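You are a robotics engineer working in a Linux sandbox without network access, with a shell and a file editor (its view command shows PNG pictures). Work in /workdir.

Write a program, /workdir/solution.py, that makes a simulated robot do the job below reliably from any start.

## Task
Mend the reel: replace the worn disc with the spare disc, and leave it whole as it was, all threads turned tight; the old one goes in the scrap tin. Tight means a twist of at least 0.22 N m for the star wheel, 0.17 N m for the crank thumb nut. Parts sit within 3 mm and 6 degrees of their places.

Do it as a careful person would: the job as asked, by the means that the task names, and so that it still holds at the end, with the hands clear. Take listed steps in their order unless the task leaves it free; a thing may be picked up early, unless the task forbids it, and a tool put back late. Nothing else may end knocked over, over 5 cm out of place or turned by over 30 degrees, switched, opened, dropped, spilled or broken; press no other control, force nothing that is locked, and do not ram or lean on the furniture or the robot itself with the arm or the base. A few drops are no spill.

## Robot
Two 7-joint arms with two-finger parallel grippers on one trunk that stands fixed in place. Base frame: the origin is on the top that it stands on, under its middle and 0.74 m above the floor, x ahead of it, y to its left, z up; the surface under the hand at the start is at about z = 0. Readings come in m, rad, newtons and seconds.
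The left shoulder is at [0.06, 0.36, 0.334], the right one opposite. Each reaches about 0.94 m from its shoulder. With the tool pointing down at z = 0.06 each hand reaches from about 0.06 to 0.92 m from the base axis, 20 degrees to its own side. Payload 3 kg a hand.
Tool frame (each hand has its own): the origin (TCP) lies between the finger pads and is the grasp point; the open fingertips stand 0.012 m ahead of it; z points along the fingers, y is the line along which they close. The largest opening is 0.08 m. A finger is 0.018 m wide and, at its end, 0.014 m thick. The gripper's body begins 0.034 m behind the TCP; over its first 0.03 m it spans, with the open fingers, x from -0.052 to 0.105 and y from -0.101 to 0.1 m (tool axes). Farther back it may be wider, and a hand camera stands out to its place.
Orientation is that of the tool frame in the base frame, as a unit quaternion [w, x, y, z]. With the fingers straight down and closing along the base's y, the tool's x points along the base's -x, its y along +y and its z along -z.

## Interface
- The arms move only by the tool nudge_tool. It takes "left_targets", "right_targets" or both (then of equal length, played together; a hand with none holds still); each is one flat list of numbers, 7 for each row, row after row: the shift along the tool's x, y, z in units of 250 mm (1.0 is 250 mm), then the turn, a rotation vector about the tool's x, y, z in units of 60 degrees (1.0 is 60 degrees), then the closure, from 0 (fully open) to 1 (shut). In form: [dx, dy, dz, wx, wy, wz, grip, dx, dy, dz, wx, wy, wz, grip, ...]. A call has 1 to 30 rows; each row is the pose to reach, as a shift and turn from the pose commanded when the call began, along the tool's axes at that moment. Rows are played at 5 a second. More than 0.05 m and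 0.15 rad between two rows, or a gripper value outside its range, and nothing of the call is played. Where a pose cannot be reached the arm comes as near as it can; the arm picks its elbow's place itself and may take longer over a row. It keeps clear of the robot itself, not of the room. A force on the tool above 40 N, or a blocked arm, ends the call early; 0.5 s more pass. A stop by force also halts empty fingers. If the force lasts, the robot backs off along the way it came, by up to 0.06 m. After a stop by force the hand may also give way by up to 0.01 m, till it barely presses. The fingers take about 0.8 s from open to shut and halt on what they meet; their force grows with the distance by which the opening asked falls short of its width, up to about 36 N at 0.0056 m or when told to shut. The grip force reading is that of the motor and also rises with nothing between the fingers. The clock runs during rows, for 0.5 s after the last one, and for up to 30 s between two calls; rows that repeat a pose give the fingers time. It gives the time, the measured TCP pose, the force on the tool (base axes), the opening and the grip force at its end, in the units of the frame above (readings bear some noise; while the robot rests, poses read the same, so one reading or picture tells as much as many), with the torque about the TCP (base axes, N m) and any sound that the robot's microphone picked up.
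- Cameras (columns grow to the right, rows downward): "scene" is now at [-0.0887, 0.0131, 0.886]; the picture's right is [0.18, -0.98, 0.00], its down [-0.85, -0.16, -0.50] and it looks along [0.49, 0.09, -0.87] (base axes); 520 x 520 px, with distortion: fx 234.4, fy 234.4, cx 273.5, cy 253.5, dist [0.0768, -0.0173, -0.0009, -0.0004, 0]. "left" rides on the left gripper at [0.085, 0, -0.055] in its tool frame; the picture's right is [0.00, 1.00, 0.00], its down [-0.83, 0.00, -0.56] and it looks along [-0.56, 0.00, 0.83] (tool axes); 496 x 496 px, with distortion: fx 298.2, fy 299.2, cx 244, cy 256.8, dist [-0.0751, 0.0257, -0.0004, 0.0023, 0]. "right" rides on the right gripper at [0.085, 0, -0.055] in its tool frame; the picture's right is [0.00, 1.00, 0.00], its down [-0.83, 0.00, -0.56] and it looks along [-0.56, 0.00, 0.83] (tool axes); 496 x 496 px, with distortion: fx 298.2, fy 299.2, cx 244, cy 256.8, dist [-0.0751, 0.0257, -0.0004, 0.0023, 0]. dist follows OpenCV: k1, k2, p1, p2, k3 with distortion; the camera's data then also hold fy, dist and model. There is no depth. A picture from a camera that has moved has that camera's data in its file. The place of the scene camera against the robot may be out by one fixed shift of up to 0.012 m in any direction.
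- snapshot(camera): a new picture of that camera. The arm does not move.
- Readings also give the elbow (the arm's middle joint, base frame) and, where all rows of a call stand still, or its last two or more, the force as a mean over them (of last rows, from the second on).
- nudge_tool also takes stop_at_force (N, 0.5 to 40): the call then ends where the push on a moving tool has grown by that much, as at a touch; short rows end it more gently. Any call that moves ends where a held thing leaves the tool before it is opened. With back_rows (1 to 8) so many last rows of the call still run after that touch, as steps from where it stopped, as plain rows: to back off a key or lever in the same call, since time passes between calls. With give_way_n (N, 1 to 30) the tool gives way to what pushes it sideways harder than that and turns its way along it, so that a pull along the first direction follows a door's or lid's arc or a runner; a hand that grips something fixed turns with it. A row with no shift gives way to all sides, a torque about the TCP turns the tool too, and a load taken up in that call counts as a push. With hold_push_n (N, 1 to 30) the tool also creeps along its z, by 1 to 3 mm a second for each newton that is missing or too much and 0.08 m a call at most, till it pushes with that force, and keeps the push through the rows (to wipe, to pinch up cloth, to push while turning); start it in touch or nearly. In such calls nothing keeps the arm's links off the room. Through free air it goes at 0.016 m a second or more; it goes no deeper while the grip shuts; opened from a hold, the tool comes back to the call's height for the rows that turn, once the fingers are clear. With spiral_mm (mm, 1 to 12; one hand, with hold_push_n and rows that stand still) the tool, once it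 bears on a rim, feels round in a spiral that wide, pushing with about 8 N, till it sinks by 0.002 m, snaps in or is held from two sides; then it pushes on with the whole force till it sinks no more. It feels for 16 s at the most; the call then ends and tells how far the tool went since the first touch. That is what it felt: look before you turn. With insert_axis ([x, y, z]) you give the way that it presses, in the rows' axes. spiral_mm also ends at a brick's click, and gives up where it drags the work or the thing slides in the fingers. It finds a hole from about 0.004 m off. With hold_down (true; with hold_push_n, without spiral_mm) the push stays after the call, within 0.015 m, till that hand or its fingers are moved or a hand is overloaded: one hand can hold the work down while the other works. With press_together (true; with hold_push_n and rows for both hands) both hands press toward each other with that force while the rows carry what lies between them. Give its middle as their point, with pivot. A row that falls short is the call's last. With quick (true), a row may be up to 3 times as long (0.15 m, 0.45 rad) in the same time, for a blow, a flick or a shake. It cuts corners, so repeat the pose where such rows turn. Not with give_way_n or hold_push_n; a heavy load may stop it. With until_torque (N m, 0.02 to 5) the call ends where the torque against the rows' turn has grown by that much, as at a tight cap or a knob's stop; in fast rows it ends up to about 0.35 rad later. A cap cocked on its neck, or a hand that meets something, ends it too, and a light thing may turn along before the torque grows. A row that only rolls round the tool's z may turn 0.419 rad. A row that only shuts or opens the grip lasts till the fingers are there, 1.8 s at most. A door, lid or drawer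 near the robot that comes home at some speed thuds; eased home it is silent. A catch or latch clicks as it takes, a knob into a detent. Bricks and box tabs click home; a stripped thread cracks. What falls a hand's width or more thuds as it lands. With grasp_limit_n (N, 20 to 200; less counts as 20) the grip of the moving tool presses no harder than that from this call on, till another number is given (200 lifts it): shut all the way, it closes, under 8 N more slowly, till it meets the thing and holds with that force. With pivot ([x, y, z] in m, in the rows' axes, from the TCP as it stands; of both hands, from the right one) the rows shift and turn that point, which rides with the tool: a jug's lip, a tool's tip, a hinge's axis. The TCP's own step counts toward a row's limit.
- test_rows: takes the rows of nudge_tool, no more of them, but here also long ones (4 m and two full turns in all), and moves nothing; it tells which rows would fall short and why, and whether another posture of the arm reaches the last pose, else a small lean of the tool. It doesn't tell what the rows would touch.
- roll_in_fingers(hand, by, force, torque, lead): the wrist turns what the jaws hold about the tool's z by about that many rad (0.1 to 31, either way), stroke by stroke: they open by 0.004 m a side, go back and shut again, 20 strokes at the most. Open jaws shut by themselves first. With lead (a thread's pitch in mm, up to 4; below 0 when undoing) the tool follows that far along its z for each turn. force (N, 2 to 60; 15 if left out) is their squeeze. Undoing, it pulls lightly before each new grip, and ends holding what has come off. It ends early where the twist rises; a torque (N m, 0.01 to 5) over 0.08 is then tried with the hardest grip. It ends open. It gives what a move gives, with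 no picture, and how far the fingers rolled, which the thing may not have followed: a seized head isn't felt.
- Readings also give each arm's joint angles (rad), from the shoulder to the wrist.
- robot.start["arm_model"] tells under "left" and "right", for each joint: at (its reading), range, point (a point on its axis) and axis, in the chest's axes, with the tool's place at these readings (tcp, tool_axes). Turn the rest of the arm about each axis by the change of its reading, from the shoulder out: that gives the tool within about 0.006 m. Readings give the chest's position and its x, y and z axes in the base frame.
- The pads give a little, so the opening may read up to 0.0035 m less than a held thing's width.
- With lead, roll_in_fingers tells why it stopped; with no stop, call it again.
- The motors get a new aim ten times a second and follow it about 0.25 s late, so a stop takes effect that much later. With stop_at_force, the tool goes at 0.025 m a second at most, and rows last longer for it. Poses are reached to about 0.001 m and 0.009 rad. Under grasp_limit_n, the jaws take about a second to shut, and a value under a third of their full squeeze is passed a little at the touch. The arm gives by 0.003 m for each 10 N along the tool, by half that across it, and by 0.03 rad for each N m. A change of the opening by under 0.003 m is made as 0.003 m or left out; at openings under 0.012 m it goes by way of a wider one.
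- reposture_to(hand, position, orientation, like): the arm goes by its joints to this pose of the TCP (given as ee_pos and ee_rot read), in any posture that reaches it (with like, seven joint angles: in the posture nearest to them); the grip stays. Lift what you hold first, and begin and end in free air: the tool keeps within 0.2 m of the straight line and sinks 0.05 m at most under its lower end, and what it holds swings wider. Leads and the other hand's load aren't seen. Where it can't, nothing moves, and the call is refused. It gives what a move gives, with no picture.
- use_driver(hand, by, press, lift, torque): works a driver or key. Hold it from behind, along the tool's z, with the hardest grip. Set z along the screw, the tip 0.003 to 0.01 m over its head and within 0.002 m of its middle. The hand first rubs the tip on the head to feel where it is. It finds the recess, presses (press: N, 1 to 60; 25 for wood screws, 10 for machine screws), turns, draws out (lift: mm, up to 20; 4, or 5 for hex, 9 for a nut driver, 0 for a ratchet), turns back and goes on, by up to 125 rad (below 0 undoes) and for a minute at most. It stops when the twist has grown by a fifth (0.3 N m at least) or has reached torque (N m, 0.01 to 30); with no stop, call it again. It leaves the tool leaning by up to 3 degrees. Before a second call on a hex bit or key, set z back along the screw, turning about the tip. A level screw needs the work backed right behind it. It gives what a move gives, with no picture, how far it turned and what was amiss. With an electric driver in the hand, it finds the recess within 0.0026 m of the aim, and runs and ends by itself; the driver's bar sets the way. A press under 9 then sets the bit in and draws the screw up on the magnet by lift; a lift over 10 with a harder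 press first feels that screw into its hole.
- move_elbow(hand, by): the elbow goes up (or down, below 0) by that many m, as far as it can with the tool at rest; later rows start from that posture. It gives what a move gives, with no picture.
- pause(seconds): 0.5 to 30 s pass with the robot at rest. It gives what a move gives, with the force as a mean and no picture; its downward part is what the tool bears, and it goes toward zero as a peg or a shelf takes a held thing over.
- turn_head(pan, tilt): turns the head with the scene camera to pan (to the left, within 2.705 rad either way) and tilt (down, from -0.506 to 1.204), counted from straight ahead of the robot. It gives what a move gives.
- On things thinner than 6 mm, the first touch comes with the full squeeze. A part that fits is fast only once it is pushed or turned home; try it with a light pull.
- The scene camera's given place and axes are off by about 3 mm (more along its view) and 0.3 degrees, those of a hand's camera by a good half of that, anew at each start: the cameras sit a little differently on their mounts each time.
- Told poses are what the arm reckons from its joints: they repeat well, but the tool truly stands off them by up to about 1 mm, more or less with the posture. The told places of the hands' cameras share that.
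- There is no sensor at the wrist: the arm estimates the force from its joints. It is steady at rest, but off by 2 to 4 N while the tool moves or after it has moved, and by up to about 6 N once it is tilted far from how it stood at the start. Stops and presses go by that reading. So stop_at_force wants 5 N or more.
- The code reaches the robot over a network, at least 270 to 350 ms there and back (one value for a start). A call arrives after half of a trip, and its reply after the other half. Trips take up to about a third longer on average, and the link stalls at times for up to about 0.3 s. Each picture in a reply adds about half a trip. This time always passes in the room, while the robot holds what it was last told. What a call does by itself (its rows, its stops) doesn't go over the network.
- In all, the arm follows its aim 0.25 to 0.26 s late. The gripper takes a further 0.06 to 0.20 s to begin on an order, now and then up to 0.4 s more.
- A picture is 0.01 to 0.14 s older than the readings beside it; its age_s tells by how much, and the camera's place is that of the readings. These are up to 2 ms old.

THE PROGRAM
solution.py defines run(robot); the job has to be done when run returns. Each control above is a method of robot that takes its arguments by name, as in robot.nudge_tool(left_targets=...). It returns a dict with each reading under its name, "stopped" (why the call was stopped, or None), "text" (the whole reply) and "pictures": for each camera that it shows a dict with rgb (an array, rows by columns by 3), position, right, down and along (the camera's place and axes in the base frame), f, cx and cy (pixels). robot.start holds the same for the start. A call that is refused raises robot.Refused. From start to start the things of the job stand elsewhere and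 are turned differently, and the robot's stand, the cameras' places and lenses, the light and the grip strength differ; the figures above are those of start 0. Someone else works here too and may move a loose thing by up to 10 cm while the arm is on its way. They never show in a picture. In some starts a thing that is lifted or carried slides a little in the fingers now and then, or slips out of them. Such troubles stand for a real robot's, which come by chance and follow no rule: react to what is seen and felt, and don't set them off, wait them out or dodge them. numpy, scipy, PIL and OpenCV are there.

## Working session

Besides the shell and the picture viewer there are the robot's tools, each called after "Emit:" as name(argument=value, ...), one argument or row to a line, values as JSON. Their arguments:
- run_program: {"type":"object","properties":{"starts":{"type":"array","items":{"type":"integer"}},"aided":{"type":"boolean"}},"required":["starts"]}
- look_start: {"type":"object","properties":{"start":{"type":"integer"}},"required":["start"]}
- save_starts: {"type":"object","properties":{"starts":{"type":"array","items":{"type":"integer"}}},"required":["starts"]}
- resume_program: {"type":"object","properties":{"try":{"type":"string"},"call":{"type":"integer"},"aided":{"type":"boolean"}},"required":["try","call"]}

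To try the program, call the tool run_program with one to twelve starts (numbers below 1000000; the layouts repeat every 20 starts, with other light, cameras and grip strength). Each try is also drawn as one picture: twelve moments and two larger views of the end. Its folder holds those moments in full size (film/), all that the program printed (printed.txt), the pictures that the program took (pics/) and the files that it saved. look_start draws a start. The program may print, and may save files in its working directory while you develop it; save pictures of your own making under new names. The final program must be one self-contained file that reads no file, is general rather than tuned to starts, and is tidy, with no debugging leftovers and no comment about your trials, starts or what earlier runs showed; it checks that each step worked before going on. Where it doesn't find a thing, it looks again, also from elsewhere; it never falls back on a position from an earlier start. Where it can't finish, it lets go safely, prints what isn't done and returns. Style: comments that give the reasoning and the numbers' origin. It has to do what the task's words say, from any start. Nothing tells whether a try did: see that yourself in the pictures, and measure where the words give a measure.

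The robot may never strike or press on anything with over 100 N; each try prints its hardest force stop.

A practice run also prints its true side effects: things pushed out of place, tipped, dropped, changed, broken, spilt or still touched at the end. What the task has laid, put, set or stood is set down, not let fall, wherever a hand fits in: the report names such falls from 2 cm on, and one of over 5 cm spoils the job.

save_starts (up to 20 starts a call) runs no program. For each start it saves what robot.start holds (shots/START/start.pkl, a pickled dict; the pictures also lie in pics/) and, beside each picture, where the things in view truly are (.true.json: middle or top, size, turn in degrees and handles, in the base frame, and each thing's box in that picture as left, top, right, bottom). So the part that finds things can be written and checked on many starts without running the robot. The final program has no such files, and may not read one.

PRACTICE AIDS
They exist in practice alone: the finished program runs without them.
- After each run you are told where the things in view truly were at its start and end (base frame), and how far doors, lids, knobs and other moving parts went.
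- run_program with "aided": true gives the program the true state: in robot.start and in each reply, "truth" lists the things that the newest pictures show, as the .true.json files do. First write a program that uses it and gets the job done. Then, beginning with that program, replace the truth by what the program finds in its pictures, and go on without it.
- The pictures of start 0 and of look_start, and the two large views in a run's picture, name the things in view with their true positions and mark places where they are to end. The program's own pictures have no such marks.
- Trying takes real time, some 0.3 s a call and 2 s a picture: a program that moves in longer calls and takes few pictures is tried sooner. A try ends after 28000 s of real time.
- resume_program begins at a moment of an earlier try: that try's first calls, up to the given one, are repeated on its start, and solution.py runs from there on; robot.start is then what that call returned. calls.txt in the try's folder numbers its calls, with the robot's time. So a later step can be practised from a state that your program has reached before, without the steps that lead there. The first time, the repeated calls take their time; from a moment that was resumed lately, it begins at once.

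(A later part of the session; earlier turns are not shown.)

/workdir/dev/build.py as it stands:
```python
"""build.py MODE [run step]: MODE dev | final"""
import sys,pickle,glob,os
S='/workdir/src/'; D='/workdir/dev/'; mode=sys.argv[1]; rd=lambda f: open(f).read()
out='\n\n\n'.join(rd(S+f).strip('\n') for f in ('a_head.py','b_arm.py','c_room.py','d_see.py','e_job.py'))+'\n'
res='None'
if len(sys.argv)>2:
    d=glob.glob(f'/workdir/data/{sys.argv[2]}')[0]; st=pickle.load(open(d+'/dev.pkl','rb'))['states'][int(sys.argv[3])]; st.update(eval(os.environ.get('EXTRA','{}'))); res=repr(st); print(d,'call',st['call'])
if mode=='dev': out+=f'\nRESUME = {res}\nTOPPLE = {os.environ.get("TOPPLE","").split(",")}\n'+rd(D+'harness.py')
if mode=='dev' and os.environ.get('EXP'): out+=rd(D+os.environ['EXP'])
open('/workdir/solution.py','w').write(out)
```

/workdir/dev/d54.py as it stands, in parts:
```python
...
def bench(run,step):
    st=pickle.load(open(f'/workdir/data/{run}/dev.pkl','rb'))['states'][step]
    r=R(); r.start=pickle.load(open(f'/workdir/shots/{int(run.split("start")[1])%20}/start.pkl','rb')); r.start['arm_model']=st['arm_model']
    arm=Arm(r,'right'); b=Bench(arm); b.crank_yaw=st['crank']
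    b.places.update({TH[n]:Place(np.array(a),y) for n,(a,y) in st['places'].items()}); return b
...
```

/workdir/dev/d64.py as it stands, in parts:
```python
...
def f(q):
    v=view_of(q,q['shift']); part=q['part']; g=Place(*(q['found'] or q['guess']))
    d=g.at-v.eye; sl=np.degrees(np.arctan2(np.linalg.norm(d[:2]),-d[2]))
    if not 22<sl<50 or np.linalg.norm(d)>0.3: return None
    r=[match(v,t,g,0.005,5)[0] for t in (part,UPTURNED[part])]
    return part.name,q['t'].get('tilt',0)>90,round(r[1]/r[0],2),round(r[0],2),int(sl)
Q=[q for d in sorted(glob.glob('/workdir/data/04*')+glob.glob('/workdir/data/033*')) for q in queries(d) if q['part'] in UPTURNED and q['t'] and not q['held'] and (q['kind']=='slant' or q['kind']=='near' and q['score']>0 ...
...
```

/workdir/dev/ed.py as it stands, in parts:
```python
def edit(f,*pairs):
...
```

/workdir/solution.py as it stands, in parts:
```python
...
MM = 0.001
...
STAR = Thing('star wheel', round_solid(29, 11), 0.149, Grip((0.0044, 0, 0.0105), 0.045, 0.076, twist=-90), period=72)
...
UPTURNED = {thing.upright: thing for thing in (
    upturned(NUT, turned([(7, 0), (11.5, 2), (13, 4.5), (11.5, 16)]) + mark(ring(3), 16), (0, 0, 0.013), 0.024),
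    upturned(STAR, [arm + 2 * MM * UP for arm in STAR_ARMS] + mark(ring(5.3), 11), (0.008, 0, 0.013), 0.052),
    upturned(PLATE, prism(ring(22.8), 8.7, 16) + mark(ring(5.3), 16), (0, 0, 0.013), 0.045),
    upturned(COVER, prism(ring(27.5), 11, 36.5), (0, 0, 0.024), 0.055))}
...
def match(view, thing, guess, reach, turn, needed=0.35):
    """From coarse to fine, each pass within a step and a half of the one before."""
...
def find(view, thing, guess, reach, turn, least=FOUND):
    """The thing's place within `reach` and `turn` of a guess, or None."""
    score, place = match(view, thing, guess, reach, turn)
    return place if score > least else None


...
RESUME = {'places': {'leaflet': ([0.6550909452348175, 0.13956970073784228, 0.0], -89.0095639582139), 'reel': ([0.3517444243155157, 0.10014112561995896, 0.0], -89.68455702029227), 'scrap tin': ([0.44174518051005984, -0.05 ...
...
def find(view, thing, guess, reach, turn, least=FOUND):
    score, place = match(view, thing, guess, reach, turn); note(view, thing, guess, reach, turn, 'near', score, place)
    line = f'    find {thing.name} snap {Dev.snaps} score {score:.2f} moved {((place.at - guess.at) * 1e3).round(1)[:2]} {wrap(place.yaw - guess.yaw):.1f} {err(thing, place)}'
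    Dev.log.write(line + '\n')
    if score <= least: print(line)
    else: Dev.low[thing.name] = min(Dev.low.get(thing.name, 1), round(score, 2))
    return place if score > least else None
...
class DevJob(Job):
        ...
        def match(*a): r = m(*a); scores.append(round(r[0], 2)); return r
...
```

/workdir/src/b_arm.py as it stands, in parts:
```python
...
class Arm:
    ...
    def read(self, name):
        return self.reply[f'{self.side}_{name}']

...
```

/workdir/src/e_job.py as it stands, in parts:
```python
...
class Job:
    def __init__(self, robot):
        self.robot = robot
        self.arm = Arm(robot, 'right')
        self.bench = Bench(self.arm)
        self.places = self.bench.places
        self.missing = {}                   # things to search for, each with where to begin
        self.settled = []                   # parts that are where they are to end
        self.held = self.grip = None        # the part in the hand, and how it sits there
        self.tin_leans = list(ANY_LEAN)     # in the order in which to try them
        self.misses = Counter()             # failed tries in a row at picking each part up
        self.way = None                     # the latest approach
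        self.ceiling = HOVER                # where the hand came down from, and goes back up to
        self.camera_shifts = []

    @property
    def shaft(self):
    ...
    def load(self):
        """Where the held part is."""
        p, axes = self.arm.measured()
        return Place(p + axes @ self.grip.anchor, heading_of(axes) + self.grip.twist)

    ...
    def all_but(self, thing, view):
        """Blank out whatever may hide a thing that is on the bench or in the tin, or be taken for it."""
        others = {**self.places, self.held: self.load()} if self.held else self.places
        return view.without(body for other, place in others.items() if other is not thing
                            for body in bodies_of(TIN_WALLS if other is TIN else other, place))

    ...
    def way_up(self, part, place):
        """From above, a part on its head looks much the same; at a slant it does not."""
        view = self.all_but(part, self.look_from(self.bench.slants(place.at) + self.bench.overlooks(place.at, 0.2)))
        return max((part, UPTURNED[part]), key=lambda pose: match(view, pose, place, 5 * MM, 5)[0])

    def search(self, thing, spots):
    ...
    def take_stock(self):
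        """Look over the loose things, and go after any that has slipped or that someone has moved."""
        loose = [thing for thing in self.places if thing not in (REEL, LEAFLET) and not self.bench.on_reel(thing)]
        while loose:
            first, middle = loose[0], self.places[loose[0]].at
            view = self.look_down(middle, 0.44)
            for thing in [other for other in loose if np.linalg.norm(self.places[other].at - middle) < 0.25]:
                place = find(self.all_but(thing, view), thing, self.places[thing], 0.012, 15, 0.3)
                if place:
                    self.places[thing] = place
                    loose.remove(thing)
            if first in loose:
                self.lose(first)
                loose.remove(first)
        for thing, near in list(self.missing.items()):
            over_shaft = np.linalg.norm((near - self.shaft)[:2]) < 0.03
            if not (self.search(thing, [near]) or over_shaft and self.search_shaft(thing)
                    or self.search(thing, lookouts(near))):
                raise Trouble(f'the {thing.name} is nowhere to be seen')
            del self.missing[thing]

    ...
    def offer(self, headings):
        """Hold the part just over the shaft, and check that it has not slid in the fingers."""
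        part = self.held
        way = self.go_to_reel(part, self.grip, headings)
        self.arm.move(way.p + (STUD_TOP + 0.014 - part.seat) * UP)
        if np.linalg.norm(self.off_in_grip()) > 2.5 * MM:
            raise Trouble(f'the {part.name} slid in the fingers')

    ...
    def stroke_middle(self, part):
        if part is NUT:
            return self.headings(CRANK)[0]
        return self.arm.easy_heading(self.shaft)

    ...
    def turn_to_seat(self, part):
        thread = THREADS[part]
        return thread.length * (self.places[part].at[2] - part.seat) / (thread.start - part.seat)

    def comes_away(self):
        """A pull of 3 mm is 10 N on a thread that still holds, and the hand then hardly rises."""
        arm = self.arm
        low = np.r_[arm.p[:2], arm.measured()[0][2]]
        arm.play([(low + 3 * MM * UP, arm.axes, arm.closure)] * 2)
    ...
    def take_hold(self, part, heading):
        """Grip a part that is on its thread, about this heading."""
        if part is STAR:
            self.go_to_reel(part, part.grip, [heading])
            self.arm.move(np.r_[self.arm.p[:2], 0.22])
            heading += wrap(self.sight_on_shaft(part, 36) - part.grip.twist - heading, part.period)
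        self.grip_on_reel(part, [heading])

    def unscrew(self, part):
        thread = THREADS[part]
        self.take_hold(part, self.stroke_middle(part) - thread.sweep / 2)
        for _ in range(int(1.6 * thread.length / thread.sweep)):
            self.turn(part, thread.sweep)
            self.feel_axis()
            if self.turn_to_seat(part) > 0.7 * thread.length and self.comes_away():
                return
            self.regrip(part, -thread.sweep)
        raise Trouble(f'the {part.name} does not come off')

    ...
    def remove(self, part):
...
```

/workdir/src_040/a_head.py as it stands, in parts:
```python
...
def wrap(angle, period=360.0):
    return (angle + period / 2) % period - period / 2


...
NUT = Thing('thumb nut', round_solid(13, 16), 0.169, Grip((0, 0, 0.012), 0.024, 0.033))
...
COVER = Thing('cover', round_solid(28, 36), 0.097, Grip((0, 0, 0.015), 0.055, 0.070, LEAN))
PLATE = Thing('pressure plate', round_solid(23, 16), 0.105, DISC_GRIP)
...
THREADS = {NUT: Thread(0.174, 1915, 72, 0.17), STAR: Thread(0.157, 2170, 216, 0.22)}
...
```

```bash
cd /workdir && cat dev/harness.py dev/x1.py dev/d64.py dev/drops.py dev/keep.sh dev/ed.py dev/st.py; ls data runs | tail -60
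```

```text
# ---- dev harness
import pickle, traceback, time
NAMES = {NUT: 'crank thumb nut', CRANK: 'reel crank', STAR: 'star wheel', SLEEVE: 'spacer sleeve', COVER: 'drag cover', PLATE: 'pressure plate',
         WORN: 'worn disc', SPARE: 'spare disc', TIN: 'troll scrap', LEAFLET: 'leaflet', REEL: 'drag cover'}
class Dev: truth = {}; known = {}; queries = []; snaps = 0; job = None; log = None; low = {}; hand = None
def true_place(thing, T):
    thing = thing.upright or thing; t = T.get(NAMES[thing]) or (T.get('scrap tin') if thing is TIN else None)
    if not t: return None
    c = np.array(t.get('centre', t.get('top')), float); yaw = t['yaw']
    c -= spin(yaw) @ [{CRANK: 0.0125, STAR: 0.00235}.get(thing, 0), 0, 0]
    c[2] = (t.get('foot_top_z') or [0])[0] if thing not in (REEL, TIN, LEAFLET) else 0
    return Place(c, yaw)
def err(thing, place):
    tp = true_place(thing, Dev.truth) or thing in (REEL, LEAFLET) and true_place(thing, Dev.known)
    if not tp or not place: return f'true {tp and tp.at}'
    return f'err {((place.at - tp.at) * 1e3).round(1)} {wrap(place.yaw - tp.yaw, thing.period or 1e-9):.1f} tilt {(Dev.truth.get(NAMES[thing.upright or thing]) or {}).get("tilt")}'
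def note(view, thing, guess, reach, turn, kind, score, place):
    tp = true_place(thing, Dev.truth); j = Dev.job
    Dev.queries.append(dict(snap=Dev.snaps, kind=kind, thing=thing.name, guess=guess and (guess.at.copy(), guess.yaw), reach=reach, turn=turn, score=score, found=place and (place.at.copy(), place.yaw),
        true=tp and (tp.at, tp.yaw), truth=Dev.truth, hand=(*j.arm.measured(), j.arm.read('opening')), held=j.held and (j.held.name, j.grip.anchor, j.grip.twist, j.grip.tilt),
        shift=np.median(j.camera_shifts or [np.zeros(3)], axis=0), places={t.name: (p.at.copy(), p.yaw) for t, p in j.places.items() if p}))
def find(view, thing, guess, reach, turn, least=FOUND):
    score, place = match(view, thing, guess, reach, turn); note(view, thing, guess, reach, turn, 'near', score, place)
    line = f'    find {thing.name} snap {Dev.snaps} score {score:.2f} moved {((place.at - guess.at) * 1e3).round(1)[:2]} {wrap(place.yaw - guess.yaw):.1f} {err(thing, place)}'
    Dev.log.write(line + '\n')
    if score <= least: print(line)
    else: Dev.low[thing.name] = min(Dev.low.get(thing.name, 1), round(score, 2))
    return place if score > least else None
_likeliest, _candidates = likeliest, candidates
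def candidates(view, thing, spots, reach):
    found = _candidates(view, thing, spots, reach); Dev.found.append([round(s, 2) for s, _ in found[:2]]); return found
def likeliest(view, thing, spots, reach, least):
    Dev.found = []; fit = _likeliest(view, thing, spots, reach, least); pose, place = fit or (thing, None); note(view, pose, None, None, None, 'any', 0, place)
    line = f'    likeliest {pose.name} snap {Dev.snaps} z {view.eye[2]:.2f} {Dev.found} {np.round(view.colour(bodies_of(pose, place)), 2) if fit else ""} {err(pose, place)}'
    Dev.log.write(line + '\n')
    if Dev.job.steps: print(line)
    return fit
class Spy:
    def __init__(s, robot): s.r = robot; s.start = robot.start; s.Refused = robot.Refused; s.n = 0; s.log = Dev.log = open('trace.txt', 'w'); s.ymin = 0; s.t = 0; s.spirals = 0
    def __getattr__(s, name):
        f = getattr(s.r, name)
        def call(**kw):
            try: rep = f(**kw)
            except s.r.Refused as e:
                s.log.write(f'REFUSED {name} {e}\n'); print('  REFUSED', name, str(e)[:200]); raise
            s.n += 1; s.spirals += 'spiral_mm' in kw
            if rep.get('stopped') and 'left the tool' in rep['stopped']: print('  SLIP', s.n, np.round(rep['right_ee_pos'], 3), name)
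            if name == 'snapshot':
                Dev.snaps += 1; Dev.truth = {t['name']: t for t in rep.get('truth', [])}; Dev.known.update(Dev.truth)
            who = '/'.join(fr.name for fr in traceback.extract_stack()[-6:-1] if fr.name not in ('play', 'call', 'run', 'mend', 'carry_out', '<genexpr>'))
            if 'right_ee_pos' in rep:
                g = lambda v, k=1, n=1: ' '.join('%.*f' % (n, x * k) for x in v)
                w, x, y, z = rep['right_ee_rot']; R = Rotation.from_quat([x, y, z, w]).as_matrix(); s.ymin = min(s.ymin, rep['right_elbow'][1])
                s.log.write(f"{s.n} t{rep['t']:.0f} {who} p {g(rep['right_ee_pos'], 1000)} h {heading_of(R):.1f} F {g(rep['right_force'])} Tz {rep['right_torque'][2]} w {rep['right_opening'] * 1000:.1f} ff {rep['right_finger_force']}"
                            + (f" q {g(rep['right_joint angles'], 1, 2)}" if name in ('reposture_to', 'move_elbow') or 'rise' in who else '') + f" {(rep.get('stopped') or '')[-110:]} {rep.get('sound') or ''}\n")
                if rep.get('sound'): print('  SOUND', s.n, rep['sound'])
                s.t = rep['t']
            else: s.log.write(f"{s.n} {who} {name} {rep['text'][:160] if name == 'test_rows' else Dev.snaps}\n")
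            s.log.flush()
            return rep
        return call
class DevJob(Job):
    states = {}; i = -1
    def survey(job):
        if not RESUME:
            super().survey(); print('shaft', (job.shaft * 1e3).round(2), 'crank', round(job.bench.crank_yaw, 1), {t.name: err(t, job.places[t]) for t in (SPARE,)}); return
        things = {t.name: t for t in NAMES}; job.i = RESUME['step'] - 1
        job.places.update({things[n]: Place(np.array(a), y) for n, (a, y) in RESUME['places'].items()})
        job.arm.p, job.arm.axes, job.arm.closure, job.ceiling, job.camera_shifts = np.array(RESUME['p']), np.array(RESUME['axes']), RESUME['grip'], RESUME['ceiling'], RESUME['shifts']
        job.settled = [things[n] for n in RESUME['settled']]; job.bench.crank_yaw = RESUME['crank']; job.way = Approach(np.zeros(3), np.eye(3), None, None, 0)
        if 'lost' in RESUME:
            job.arm.catch_up = job.arm.catch_up; job.arm.p, job.arm.axes = job.arm.measured(); job.arm.jaws(0.036); job.places.pop(things[RESUME['lost']], None); job.missing[things[RESUME['lost']]] = job.arm.p.copy(); job.take_stock()
    def next_step(job):
        todo = super().next_step(); job.i += 1; r = job.robot
        if not job.held: job.states[job.i] = dict(places={t.name: (p.at.tolist(), float(p.yaw)) for t, p in job.places.items()}, p=job.arm.p.tolist(), axes=job.arm.axes.tolist(), grip=float(job.arm.closure), ceiling=float(job.ceiling),
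            shifts=np.array(job.camera_shifts).tolist(), crank=job.bench.crank_yaw, settled=[p.name for p in job.settled], step=job.i, call=r.n + (RESUME['call'] if RESUME else 0), arm_model=r.start['arm_model'])
        line = f'{job.i} {todo and todo[0].__name__} {todo and todo[1].name} c{r.n} t{r.t:.0f} sp{r.spirals}'
        Dev.log.write(f'STEP {line} shaft {(job.shaft[:2] * 1000).round(2)}\n'); job.steps.append(line)
        return todo
    armed = False; quiet = False
    def glide(job, way):
        if not (job.armed and job.held): return super().glide(way)
        arm, play = job.arm, job.arm.play
        def dropping(poses):
            del arm.play; job.armed = False; P = np.array([arm.p] + [p for p, _, _ in poses]); run = np.cumsum(np.linalg.norm(np.diff(P, axis=0), axis=1) + 0.004)
            n = int(np.searchsorted(run, job.rng.uniform(0, run[-1]))); wide = 1 - min(0.08, job.grip.width + 0.014) / 0.08; poses = poses + poses[-1:] * 3
            job.dropped = ((poses[n][0] - job.shaft) @ spin(job.places[REEL].yaw) * 1e3).round()
            if n > 24: play(poses[:n - 8]); poses, n = poses[n - 8:], 8
            play(poses[:n] + [(p, a, wide) for p, a, _ in poses[n:n + 2]]); raise Lost('dropped')
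        arm.play = dropping
        try: return super().glide(way)
        finally: arm.__dict__.pop('play', None)
    def trial(job, part, action):
        job.armed, job.dropped, notes, c0 = True, None, [], job.robot.n
        try: action(); trouble = None
        except Trouble as t: trouble = t
        job.armed = False; Dev.known.pop(NAMES[part], None); rest = None; c1 = job.robot.n
        for k in range(4):
            try:
                try:
                    if trouble: notes.append(str(trouble)[-26:]); Dev.log.write(f'TROUBLE {trouble}\n'); Job.recover(job, trouble)
                finally: rest = rest or Dev.known.get(NAMES[part])
                for lying in FALLEN:
                    if lying in job.places: notes.append('stand'); job.stand_up(lying)
                if job.bench.on_reel(part):
                    notes.append('shaft'); job.unscrew(part) if part in THREADS else job.grip_on_reel(part, job.headings(part)); job.lift_off(); job.off_in_grip()
                elif part in job.places: job.get(part)
                else: trouble = None; continue
                break
            except (Trouble, job.robot.Refused) as t:
                trouble = t
                if 'nowhere' in str(t) and 'nowhere' in notes[-1] or 'get at' in str(t): notes.append(str(t)[-26:]); break
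        now = Dev.known.get(NAMES[part]); ok = job.held is part and now and (now.get('tilt', 0) < 10 or part in (SLEEVE, WORN) and now['tilt'] > 170)
        print('OK ' if ok else 'BAD', part.name, f'c{c1} s{Dev.snaps}', job.dropped, rest and (((np.array(rest['centre']) - job.shaft) @ spin(job.places[REEL].yaw) * 1e3).round().tolist(), rest.get('tilt')), notes[1:] if job.dropped is not None else notes)
        if not ok and not job.held:
            job.missing.pop(part, None)
            for t in [f for f in FALLEN if f.upright is part] + [part]: job.places.pop(t, None)
            if now: c = np.array(now['centre']); HeightMap.ROBOT.append((circle(c[0], c[1], part.radius * 0.8), c[2] + 0.015))
            if now and c[2] > 0.07: raise KeyError('on the reel')
        return ok
    def mend(job):
        if 'experiment' in globals(): job.survey(); job.steps.append('exp'); return experiment(job)
        if 'stats' not in TOPPLE: return super().mend()
        job.survey(); job.rng = np.random.default_rng(int(job.robot.t * 100))
        for part in STACK:
            park = lambda: job.set_down(job.bench.fitting(part))
            ok = job.trial(part, lambda: (job.remove(part), park()))
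            for k in range(2 if part is CRANK else 1): ok = ok and job.trial(part, lambda: (job.offer(job.headings(part)), park()))
            if job.held: park()
    def way_up(job, part, place):
        global match
        m, scores = match, []
        def match(*a): r = m(*a); scores.append(round(r[0], 2)); return r
        try: pose = super().way_up(part, place)
        finally: match = m
        note(None, part, place, 0, 0, 'slant', 0, None); print('    way up', pose.name, scores, 'snap', Dev.snaps, 'tilt', (Dev.truth.get(NAMES[part]) or {}).get('tilt')); return pose
    def released_twist(job, part):
        t = super().released_twist(part); print(f'  twist {part.name} {t:.2f} to seat {job.turn_to_seat(part):.0f} call {job.robot.n}'); return t
    def recover(job, trouble):
        print('  at', job.steps[-1:], 'call', job.robot.n); Dev.log.write(f'TROUBLE {trouble}\n')
        if 'stats' in TOPPLE: raise KeyError('trouble')
        super().recover(trouble)
        print('  recovered', job.robot.n, {n: (t.get('centre'), t.get('tilt')) for n, t in Dev.known.items() if t.get('tilt')})
def run(robot):
    np.set_printoptions(suppress=True); robot = Spy(robot); Dev.known.update({t['name']: t for t in robot.start.get('truth', [])}); Dev.truth = dict(Dev.known)
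    if RESUME: robot.start = dict(robot.start, arm_model=RESUME['arm_model'])
    job = Dev.job = DevJob(robot); job.steps = []; t0 = time.process_time()
    try: job.carry_out()
    except Exception: print(traceback.format_exc()[-500:])
    print('END', job.steps[-1:], 'calls', robot.n, 't', robot.t, 'cpu', round(time.process_time() - t0), 'elbow y', robot.ymin, 'shaft', REEL in job.places and (job.shaft[:2] * 1e3).round(2), 'low', Dev.low)
    pickle.dump(dict(queries=Dev.queries, states=job.states), open('dev.pkl', 'wb'))

def experiment(job):
    def attempt(f):
        try: f()
        except (Trouble, job.robot.Refused) as t: print('TROUBLE', t, job.robot.n); Job.recover(job, t)
    for part, tilt in ((SLEEVE, 0), (SLEEVE, 45), (NUT, 30), (CRANK, 0), (STAR, 45), (PLATE, 15), (COVER, 30), (SPARE, 45)):
        at = job.places[part].at.copy(); bare = job.bench.heights(0, but=part); hm = job.bench.heights(0.01, but=part)
        spots = np.array([s for s in job.bench.spots(bare, part.radius + 0.02) if np.linalg.norm(s - at) > 0.05]); d = spots[bare.crowding(at, spots, 0).argmin()] - at
        job.bench.way_out = lambda part: d
        job.bench.touches = lambda at: easiest(job.bench.approach(hm, at + d, h, Grip((0, 0, 0.02), 0, 0, tilt)) and job.bench.approach(hm, at, h, Grip((0, 0, 0.028), 0, 0, tilt)) for h in range(0, 360, 10))
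        attempt(lambda: (job.draw_out(part), job.take_stock()))
        now = [(t.name, (p.at - at).round(3)) for t, p in job.places.items() if (t.upright or t) is part]; print('DRAG', tilt, d.round(3), now, 'call', job.robot.n)
        for lying in FALLEN:
            if lying in job.places: attempt(lambda: job.stand_up(lying))
    del job.bench.way_out, job.bench.touches
    for part in (NUT, STAR, PLATE, COVER):
        up = UPTURNED[part]
        fake = fallen('fake', part, SHAPES[part], replace(up.grip, at=(0, 0, 0.015)) if part is COVER else up.grip, replace(up.grip, at=(0, 0, 0.055), tilt=85), part.period)
        job.places[fake] = job.places.pop(part); attempt(lambda: job.stand_up(fake))
        for k in range(4):
            for lying in FALLEN:
                if lying in job.places: print('STAND', lying.name, job.places[lying].at.round(3), job.robot.n); attempt(lambda: job.stand_up(lying))
from drops import *
from multiprocessing import Pool
cv2.setNumThreads(1)
def f(q):
    v=view_of(q,q['shift']); part=q['part']; g=Place(*(q['found'] or q['guess']))
    d=g.at-v.eye; sl=np.degrees(np.arctan2(np.linalg.norm(d[:2]),-d[2]))
    if not 22<sl<50 or np.linalg.norm(d)>0.3: return None
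    r=[match(v,t,g,0.005,5)[0] for t in (part,UPTURNED[part])]
    return part.name,q['t'].get('tilt',0)>90,round(r[1]/r[0],2),round(r[0],2),int(sl)
Q=[q for d in sorted(glob.glob('/workdir/data/04*')+glob.glob('/workdir/data/033*')) for q in queries(d) if q['part'] in UPTURNED and q['t'] and not q['held'] and (q['kind']=='slant' or q['kind']=='near' and q['score']>0.25 and q['found'][0][2]<0.02) and q['t'].get('tilt',0) in (0,180) and not ('044' in d and q['kind']=='slant')]
R=[r for r in Pool(4).map(f,Q) if r]
for n in sorted({r[:2] for r in R}): print(n,sorted(r[2] for r in R if r[:2]==n))
from st import *
import os
NM={'thumb nut':'crank thumb nut','crank':'reel crank','sleeve':'spacer sleeve','cover':'drag cover'}
def snaps(d): return sorted(glob.glob(d+'/pics/*_right.png'),key=lambda f:int(os.path.basename(f).split('_')[0]))
def queries(d):
    Q=pickle.load(open(d+'/dev.pkl','rb'))['queries']; F=snaps(d); off=len(F)-open(d+'/trace.txt').read().count(' snapshot ')
    for q in Q: q['file']=F[q['snap']-1+off]; q['dir']=d; n=q['thing'].replace('fallen ','').replace('upturned ','').replace('fake ',''); q['part']=TH[n]; q['t']=q['truth'].get(NM.get(n,n))
    return Q
def blanked(q):
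    v=view_of(q,q['shift']); P={TH[n]:Place(*p) for n,p in q['places'].items()}
    return v.without(b for o,p in P.items() if o not in (q['part'],TIN) for b in bodies_of(o,p)),P
if __name__=='__main__':
    ims=[]
    for d in sorted(glob.glob('/workdir/data/036_*')):
        for q in queries(d):
            if q['kind']=='drop' and q['t']:
                v=view_of(q,q['shift']); c=np.array(q['t']['centre']); t=q['t'].get('tilt')
                if 0.26<v.eye[2]-c[2]<0.36 or v.eye[2]<0.33 and v.eye[2]>0.28:
                    if t in (0,90,94): continue
                    x,y=v.project(c); M=np.array([[1.5,0,105-1.5*x],[0,1.5,105-1.5*y]]); im=cv2.warpAffine(v.rgb[...,::-1].copy(),M,(210,210),flags=cv2.INTER_CUBIC); cv2.putText(im,f"{d[-2:]} {q['thing']} {t}",(2,12),0,0.42,(0,255,255),1); ims.append(im)
    mont(ims,'/workdir/pics/m.png',6)
#!/bin/bash
# copy the pictures of runs into data/
for d in /workdir/runs/$1_*; do n=$(basename $d); mkdir -p /workdir/data/$n; cp -r $d/pics $d/dev.pkl $d/trace.txt $d/printed.txt /workdir/data/$n/ 2>/dev/null; done; du -sh /workdir/data
def edit(f,*pairs):
    p=f if f.startswith('/') else '/workdir/src/'+f; s=open(p).read()
    for a,b in pairs:
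        if isinstance(a,tuple):
            i=s.index(a[0]); j=s.index(a[1],i); s=s[:i]+b+s[j:]
        else:
            assert a in s,(f,a); s=s.replace(a,b)
    open(p,'w').write(s)
from vlib import *
import pickle,glob
np.set_printoptions(suppress=True,precision=3,linewidth=200)
TH.update({f.name:f for f in FALLEN})
class R: pass
def state(run,step):
    d=pickle.load(open(glob.glob(f'/workdir/data/{run}')[0]+'/dev.pkl','rb')); s=d['states'][step]
    r=R(); r.start=dict(pickle.load(open('/workdir/shots/0/start.pkl','rb')),arm_model=s['arm_model'])
    arm=Arm(r,'right'); b=Bench(arm); b.crank_yaw=s['crank']; arm.p,arm.axes=np.array(s['p']),np.array(s['axes'])
    b.places.update({TH[n]:Place(np.array(a),y) for n,(a,y) in s['places'].items()})
    return b,d
027_start0
028_start1
028_start15
028_start5
028_start9
029_start18
029_start29
029_start34
029_start7
030_start7
031_start40
031_start41
031_start45
031_start55
032_start40
033_start42
033_start43
033_start44
033_start46
033_start47
033_start49
033_start51
033_start54
033_start58
033_start59
033_start61
033_start65
034_start54
035_start68
036_start62
036_start70
036_start72
036_start73
036_start76
036_start77
037_start90
037_start92
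037_start94
037_start98
038_start100
038_start101
039_start100
039_start101
040_start102
040_start107
040_start109
040_start110
040_start112
040_start113
040_start114
040_start115
040_start116
040_start117
040_start118
040_start119
041_start118
042_start118
043_start118
044_start113
045_start113
```

```bash
cd /workdir/dev && cat vlib.py | head -40; python - <<'E'
import re
s=open('d64.py').read()
s=s.replace("def f(q):\n","def f(i):\n    q=Q[i]\n").replace("Pool(4).map(f,Q)","Pool(2).map(f,range(len(Q)))")
open('d64.py','w').write(s)
E
time timeout 550 python d64.py
```

```text
import sys; sys.path.insert(0,'/workdir/dev')
from ds import *
from mont import mont
S='/workdir/src/'
exec(''.join(open(S+f).read()+'\n' for f in ('a_head.py','b_arm.py','c_room.py','d_see.py')),globals())
TH={t.name:t for t in (*STACK,SPARE,TIN,REEL,LEAFLET)}
def view_of(q,shift=np.zeros(3)):
    v=View(picture(q['file']),q['hand'][1]@shift if q['hand'] else 0)
    if q['hand']: v=v.without(b for piece in FINGER for b in on_both_fingers(piece,*q['hand']))
    return v
def overlay(v,bodies,size=330,text='',margin=12,edges=False):
    pts,_=v.outline(bodies,3); px=v.project(pts); allp=np.clip(v.project(np.vstack(bodies)),0,v.rgb.shape[0]); lo,hi=allp.min(0)-margin,allp.max(0)+margin; c=(lo+hi)/2; k=size/(hi-lo).max()
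    M=np.array([[k,0,size/2-k*c[0]],[0,k,size/2-k*c[1]]]); src=(255*(v.rgb[...,::-1]/255.)**0.65).astype(np.uint8)
    if edges: src=np.repeat((255*np.linalg.norm(v.edges,axis=2)).astype(np.uint8)[...,None],3,2)
    src[v.open==0]=src[v.open==0]*0.75+(40,0,0)
    im=cv2.warpAffine(src,M,(size,size),flags=cv2.INTER_CUBIC)
    for p in px*k+M[:,2]: cv2.circle(im,(int(p[0]*16),int(p[1]*16)),14,(0,255,0),-1,cv2.LINE_AA,4)
    cv2.putText(im,text,(2,12),0,0.42,(0,255,255),1); return im
('cover', False) [0.26, 0.31, 0.37, 0.41, 0.47, 0.48]
('cover', True) [1.68, 2.32, 2.97]
('pressure plate', False) [0.65]
('star wheel', False) [0.69, 0.81, 0.81, 0.83, 0.83, 0.83, 0.84, 0.85, 0.86, 0.86, 0.87, 0.87, 0.87, 0.88, 0.88, 0.88, 0.88, 0.89, 0.89, 0.89, 0.91, 0.91, 0.91, 0.91, 0.91, 0.91, 0.91, 0.92, 0.92, 0.93, 0.93, 0.93, 0.93, 0.94, 0.94, 0.94, 0.95, 0.95, 0.95, 0.96, 0.96, 0.96, 0.96, 0.98, 0.99, 1.0, 1.0, 1.0, 1.01, 1.01, 1.02, 1.03, 1.03, 1.05]
('star wheel', True) [1.26]
('thumb nut', False) [0.48, 0.5, 0.52, 0.52, 0.52, 0.52, 0.52, 0.53, 0.54, 0.54, 0.54, 0.54, 0.55, 0.55, 0.55, 0.56, 0.56, 0.56, 0.56, 0.57, 0.57, 0.57, 0.57, 0.58, 0.58, 0.58, 0.58, 0.59, 0.59, 0.59, 0.59, 0.59, 0.6, 0.6, 0.6, 0.6, 0.61, 0.61, 0.61, 0.61, 0.61, 0.61, 0.62, 0.62, 0.63, 0.64, 0.64, 0.64, 0.65, 0.65, 0.66, 0.66, 0.67, 0.67]
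('thumb nut', True) [1.06]
real	0m27.714s
user	0m48.481s
sys	0m2.751s
```

```bash
cd /workdir/dev && python - <<'E'
from ed import edit
edit('e_job.py',
('''        """From above, a part on its head looks much the same; at a slant it does not."""
''','''        """From above, a part on its head looks much the same. At a slant the right model scores a
        third more; only the star's two are so alike that the wrong one may lead by a tenth."""
'''),
('''        return max((part, UPTURNED[part]), key=lambda pose: match(view, pose, place, 5 * MM, 5)[0])
''','''        upright, on_head = (match(view, pose, place, 5 * MM, 5)[0] for pose in (part, UPTURNED[part]))
        return UPTURNED[part] if on_head > (1.13 if part is STAR else 0.9) * upright else part
'''),
('''                place = find(self.all_but(thing, view), thing, self.places[thing], 0.012, 15, 0.3)
                if place:
                    self.places[thing] = place
                    loose.remove(thing)
''','''                clear, known = self.all_but(thing, view), self.places[thing]
                place = find(clear, thing, known, 0.012, 15, 0.3)
                # Just where it was left, a fainter outline is proof enough.
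                if place or find(clear, thing, known, 2 * MM, 3, 0.2):
                    self.places[thing] = place or known
                    loose.remove(thing)
'''))
E
python build.py final && python lint.py; cp ../solution.py /workdir/dev/final_046.py; cp -r ../src ../src_046
```

```text
(no output)
```

Emit:
run_program(
  starts=[120,125,138,131],
)

```text
start 120: the program ran to its end; ended at 1490 s after 631 calls; force stops 0; side effects: none; picture: runs/046_start120/film.png
truly, at the start (base frame, m): spare disc middle [0.291, -0.066, 0.005], turned 71.0 degrees; drag cover middle [0.352, 0.1, 0.115], turned -90.0 degrees; reel crank middle [0.352, 0.087, 0.18], turned -90.0 degrees; star wheel middle [0.352, 0.098, 0.154], turned -90.0 degrees; crank thumb nut middle [0.352, 0.1, 0.177], turned -90.0 degrees; troll scrap top [0.417, -0.176, 0.004], turned -106.0 degrees; leaflet middle [0.576, 0.19, 0.133], turned -92.0 degrees
truly, at the end (base frame, m): drag cover middle [0.352, 0.1, 0.115], turned -90.0 degrees; spacer sleeve middle [0.353, 0.101, 0.141], turned 7.0 degrees; reel crank middle [0.352, 0.087, 0.18], turned -90.0 degrees; star wheel middle [0.35, 0.101, 0.154], turned 141.0 degrees; crank thumb nut middle [0.352, 0.1, 0.177], turned -18.0 degrees; worn disc middle [0.417, -0.178, 0.009], turned 143.0 degrees; troll scrap top [0.417, -0.176, 0.004], turned -106.0 degrees; scrap tin middle [0.417, -0.176, 0.014], turned -106.0 degrees; leaflet middle [0.576, 0.19, 0.133], turned -92.0 degrees
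The star wheel is tight at 0.78 N m.
The thumb nut is tight at 0.36 N m.
The reel is mended, and the worn disc is in the tin.

start 125: the program ran to its end; ended at 1459 s after 638 calls; force stops 0; side effects: none; picture: runs/046_start125/film.png
truly, at the start (base frame, m): spare disc middle [0.283, -0.096, 0.005], turned 169.0 degrees; drag cover middle [0.352, 0.1, 0.115], turned -90.0 degrees; reel crank middle [0.352, 0.087, 0.18], turned -90.0 degrees; star wheel middle [0.352, 0.098, 0.154], turned -90.0 degrees; crank thumb nut middle [0.352, 0.1, 0.177], turned -90.0 degrees; troll scrap top [0.424, -0.036, 0.004], turned -97.0 degrees; leaflet middle [0.65, 0.019, 0.133], turned -96.0 degrees; scrap tin middle [0.424, -0.036, 0.014], turned -97.0 degrees
truly, at the end (base frame, m): drag cover middle [0.352, 0.1, 0.115], turned -90.0 degrees; spacer sleeve middle [0.353, 0.1, 0.141], turned -37.0 degrees; reel crank middle [0.352, 0.087, 0.18], turned -90.0 degrees; star wheel middle [0.35, 0.101, 0.154], turned 141.0 degrees; crank thumb nut middle [0.352, 0.1, 0.177], turned -153.0 degrees; worn disc middle [0.422, -0.035, 0.009], turned 121.0 degrees; troll scrap top [0.424, -0.036, 0.004], turned -97.0 degrees; leaflet middle [0.65, 0.019, 0.133], turned -96.0 degrees; scrap tin middle [0.424, -0.036, 0.014], turned -97.0 degrees
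The star wheel is tight at 0.81 N m.
The thumb nut is tight at 0.38 N m.
The reel is mended, and the worn disc is in the tin.

start 138: the program ran to its end; ended at 1422 s after 635 calls; force stops 0; side effects: none; picture: runs/046_start138/film.png
truly, at the start (base frame, m): spare disc middle [0.313, -0.058, 0.005], turned 117.0 degrees; drag cover middle [0.302, 0.05, 0.115], turned -90.0 degrees; reel crank middle [0.302, 0.037, 0.18], turned -90.0 degrees; star wheel middle [0.302, 0.048, 0.154], turned -90.0 degrees; crank thumb nut middle [0.302, 0.05, 0.177], turned -90.0 degrees; troll scrap top [0.172, 0.004, 0.004], turned 115.0 degrees; leaflet middle [0.577, 0.157, 0.133], turned -106.0 degrees
truly, at the end (base frame, m): drag cover middle [0.301, 0.049, 0.115], turned -90.0 degrees; reel crank middle [0.302, 0.037, 0.18], turned -90.0 degrees; star wheel middle [0.3, 0.051, 0.154], turned 141.0 degrees; crank thumb nut middle [0.302, 0.05, 0.177], turned -15.0 degrees; worn disc middle [0.183, 0.005, 0.009], turned 6.0 degrees; troll scrap top [0.172, 0.004, 0.004], turned 115.0 degrees; scrap tin middle [0.172, 0.004, 0.014], turned 115.0 degrees
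The star wheel is tight at 0.79 N m.
The thumb nut is tight at 0.34 N m.
The reel is mended, and the worn disc is in the tin.

start 131: the program ran to its end; ended at 1627 s after 705 calls; force stops 0; side effects: none; picture: runs/046_start131/film.png
truly, at the start (base frame, m): spare disc middle [0.282, 0.08, 0.005], turned 166.0 degrees; drag cover middle [0.352, 0.1, 0.115], turned -90.0 degrees; reel crank middle [0.352, 0.087, 0.18], turned -90.0 degrees; star wheel middle [0.352, 0.098, 0.154], turned -90.0 degrees; crank thumb nut middle [0.352, 0.1, 0.177], turned -90.0 degrees; troll scrap top [0.365, -0.131, 0.004], turned -166.0 degrees
truly, at the end (base frame, m): drag cover middle [0.353, 0.1, 0.115], turned -133.0 degrees; reel crank middle [0.352, 0.087, 0.18], turned -90.0 degrees; star wheel middle [0.35, 0.101, 0.154], turned 140.0 degrees; crank thumb nut middle [0.352, 0.1, 0.177], turned -18.0 degrees; worn disc middle [0.364, -0.143, 0.009], turned -109.0 degrees; troll scrap top [0.365, -0.131, 0.004], turned -166.0 degrees; scrap tin middle [0.365, -0.131, 0.014], turned -166.0 degrees; leaflet middle [0.639, 0.096, 0.133], turned -83.0 degrees
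Setback: a part slipped out of the fingers
Setback: the star wheel does not go down the shaft
The star wheel is tight at 0.82 N m.
The thumb nut is tight at 0.34 N m.
The reel is mended, and the worn disc is in the tin.
```

View /workdir/runs/046_start131/film.png

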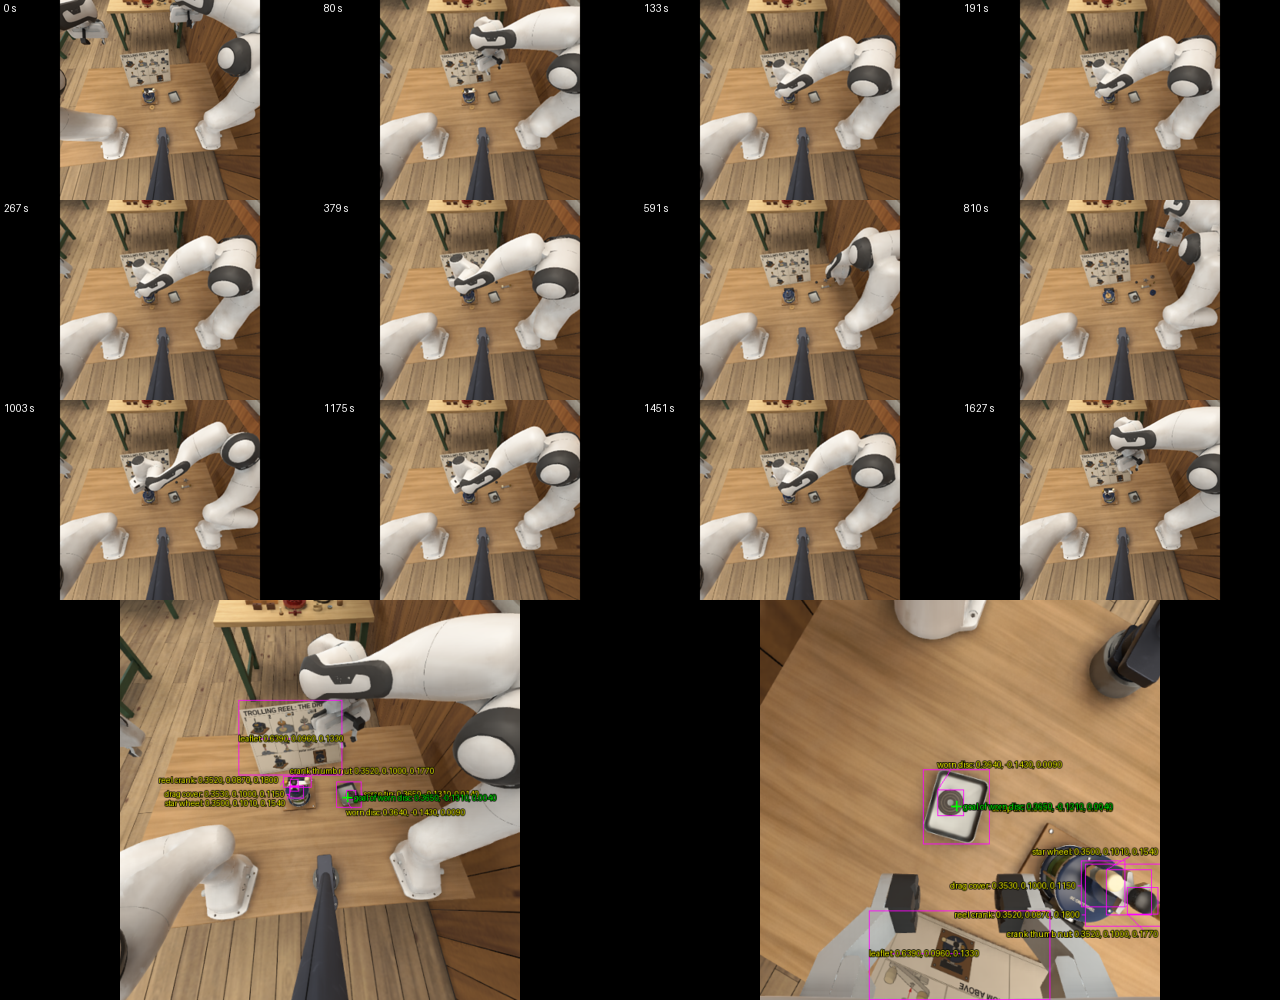

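```bash
cd /workdir; dev/keep.sh 046; df -h /workdir | tail -1; ls runs/046_start131; cat runs/046_start131/printed.txt; grep -n -i "left the\|slip" runs/046_start131/calls.txt | cut -c1-300; head -5 runs/046_start131/calls.txt | cut -c1-300
```

```text
1.2G	/workdir/data
/dev/vda        252G  4.6G   77G   6% /
calls.txt
film
film.png
pics
printed.txt
solution.py
Setback: a part slipped out of the fingers
Setback: the star wheel does not go down the shaft
The star wheel is tight at 0.82 N m.
The thumb nut is tight at 0.34 N m.
The reel is mended, and the worn disc is in the tin.
1 2.5 s nudge_tool
2 2.9 s snapshot
3 31.3 s reposture_to
4 31.7 s test_rows
5 32.0 s snapshot
```

```bash
cd /workdir/dev && python - <<'E'
from ed import edit
edit('e_job.py',
('''        self.camera_shifts = []

''','''        self.star_yaw = None                # as it was found, and is to be left
        self.camera_shifts = []

'''),
('''        self.take_hold(part, self.stroke_middle(part) - thread.sweep / 2)
        for _ in range(int(1.6''','''        self.take_hold(part, self.stroke_middle(part) - thread.sweep / 2)
        if part is STAR and self.star_yaw is None:
            self.star_yaw = self.load().yaw
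        for _ in range(int(1.6'''),
('''        thread = THREADS[part]
        for _ in range(4):
            self.offer([self.stroke_middle(part) + thread.sweep / 2])
''','''        thread = THREADS[part]
        heading = self.stroke_middle(part) + thread.sweep / 2
        if part is STAR:    # it is tight 6 degrees past its seat, where its arms should point as they did
            heading += wrap(self.star_yaw + thread.length + 6 - self.grip.twist - heading, part.period)
        for _ in range(4):
            self.offer([heading])
'''))
edit('/workdir/dev/harness.py',("job.bench.crank_yaw = RESUME['crank'];","job.bench.crank_yaw = job.star_yaw = RESUME['crank'];"))
s=open('x1.py').read()
i=s.index("    for part, tilt in"); j=s.index("    for part in (NUT")
open('x2.py','w').write(s[:i]+s[j:].replace("(NUT, STAR, PLATE, COVER)","(STAR, COVER, NUT, PLATE)"))
E
cat x2.py; EXP=x2.py python build.py dev 040_start113 9
```

```text
def experiment(job):
    def attempt(f):
        try: f()
        except (Trouble, job.robot.Refused) as t: print('TROUBLE', t, job.robot.n); Job.recover(job, t)
    for part in (STAR, COVER, NUT, PLATE):
        up = UPTURNED[part]
        fake = fallen('fake', part, SHAPES[part], replace(up.grip, at=(0, 0, 0.015)) if part is COVER else up.grip, replace(up.grip, at=(0, 0, 0.055), tilt=85), part.period)
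        job.places[fake] = job.places.pop(part); attempt(lambda: job.stand_up(fake))
        for k in range(4):
            for lying in FALLEN:
                if lying in job.places: print('STAND', lying.name, job.places[lying].at.round(3), job.robot.n); attempt(lambda: job.stand_up(lying))
/workdir/data/040_start113 call 310
```

Emit:
resume_program(
  try="040_start113",
  call=310,
  aided=true,
)

```text
start 113: the program ran to its end; ended at 1755 s after 532 calls; force stops 0; side effects: none; picture: runs/047_start113/film.png
truly, at the start (base frame, m): spare disc middle [0.32, -0.103, 0.005], turned -94.0 degrees; drag cover middle [0.352, 0.1, 0.115], turned -90.0 degrees; reel crank middle [0.352, 0.087, 0.18], turned -90.0 degrees; star wheel middle [0.352, 0.098, 0.154], turned -90.0 degrees; crank thumb nut middle [0.352, 0.1, 0.177], turned -90.0 degrees; troll scrap top [0.443, -0.056, 0.004], turned 98.0 degrees; leaflet middle [0.657, 0.139, 0.133], turned -89.0 degrees
truly, at the end (base frame, m): spare disc middle [0.32, -0.103, 0.005], turned -94.0 degrees; pressure plate middle [0.349, -0.321, 0.008], turned 150.0 degrees; drag cover middle [0.202, 0.147, 0.018], turned -45.0 degrees; spacer sleeve middle [0.499, -0.36, 0.008], turned -111.0 degrees; reel crank middle [0.553, -0.2, 0.019], turned 0.0 degrees; star wheel middle [0.532, -0.293, 0.006], turned -110.0 degrees; crank thumb nut middle [0.421, -0.359, 0.008], turned 7.0 degrees; worn disc middle [0.432, -0.057, 0.009], turned 157.0 degrees; troll scrap top [0.443, -0.056, 0.004], turned 98.0 degrees; scrap tin middle [0.443, -0.056, 0.014], turned 98.0 degrees
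eliest fallen thumb nut snap 73 z 0.20 [[0.43], [0.65], [0.29]] [-0.86 -0.23] err [ 0.5 -0.4  5. ] 95.3 tilt 87
STAND fallen thumb nut [ 0.403 -0.361  0.   ] 349
    find sleeve snap 82 score 0.23 moved [-1.7 -1.7] 0.0 err [-1.6 -1.1  0. ] 0.0 tilt 0
    likeliest thumb nut snap 84 z 0.30 [[0.66, 0.26], [0.54, 0.27], [0.55, 0.23]] [-0.57 -0.33] err [-1.2 -0.3  0. ] 0.0 tilt 0
    likeliest thumb nut snap 85 z 0.20 [[0.61], [0.39], [0.52]] [-0.6  -0.37] err [-0.8 -0.1  0. ] 0.0 tilt 0
    way up thumb nut [0.72, 0.44] snap 86 tilt 0
  SLIP 428 [ 0.342 -0.338  0.094] nudge_tool
TROUBLE a part slipped out of the fingers 428
    find sleeve snap 91 score 0.25 moved [-1.5 -1.5] 0.0 err [-1.4 -0.9  0. ] 0.0 tilt 0
    likeliest upturned pressure plate snap 93 z 0.48 [[0.51, 0.51], [0.77, 0.77]] [ 0.51 -0.51] err [-2.9 -1.   0. ] -0.0 tilt 180
    likeliest upturned pressure plate snap 94 z 0.30 [[0.49], [0.72]] [ 0.13 -0.43] err [-0.8 -0.7  0. ] -0.0 tilt 180
    way up upturned pressure plate [0.3, 0.69] snap 95 tilt 180
STAND upturned pressure plate [ 0.369 -0.27   0.   ] 452
  SLIP 466 [ 0.456 -0.25   0.06 ] nudge_tool
TROUBLE a part slipped out of the fingers 466
    find sleeve snap 100 score 0.24 moved [-1.7 -1.7] 0.0 true False
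    likeliest upturned pressure plate snap 102 z 0.48 [[0.53, 0.53], [0.78, 0.78]] [ 0.43 -0.45] true False
    likeliest upturned pressure plate snap 103 z 0.30 [[0.49], [0.76]] [ 0.23 -0.45] true False
    way up upturned pressure plate [0.25, 0.53] snap 104 tilt None
STAND upturned pressure plate [ 0.397 -0.225  0.   ] 490
    find sleeve snap 109 score 0.23 moved [-1.3 -2. ] 0.0 err [-1.2 -1.4  0. ] 0.0 tilt 0
    likeliest upturned pressure plate snap 111 z 0.48 [[0.58, 0.57], [0.76, 0.76]] [ 0.35 -0.45] err [-2.2 -1.2  0. ] 0.0 tilt 0
    likeliest pressure plate snap 112 z 0.30 [[0.66], [0.58]] [ 0.21 -0.45] err [-1.  -0.5  0. ] 0.0 tilt 0
    way up pressure plate [0.68, 0.39] snap 113 tilt 0
The reel is mended, and the worn disc is in the tin.
END ['exp'] calls 532 t 1755.0 cpu 111 elbow y -0.4761 shaft [351.74 100.14] low {'fake star wheel': 0.45, 'scrap tin': 0.5, 'spare disc': 0.63, 'crank': 0.36, 'pressure plate': 0.39, 'thumb nut': 0.63, 'cover': 0.61, 'sleeve': 0.22, 'upturned star wheel': 0.42, 'fake cover': 0.34, 'star wheel': 0.57, 'upturned cover': 0.33, 'fallen cover': 0.41, 'fake thumb nut': 0.52, 'upturned thumb nut': 0.34, 'fallen thumb nut': 0.42, 'fake pressure plate': 0.4, 'upturned pressure plate': 0.51}
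```

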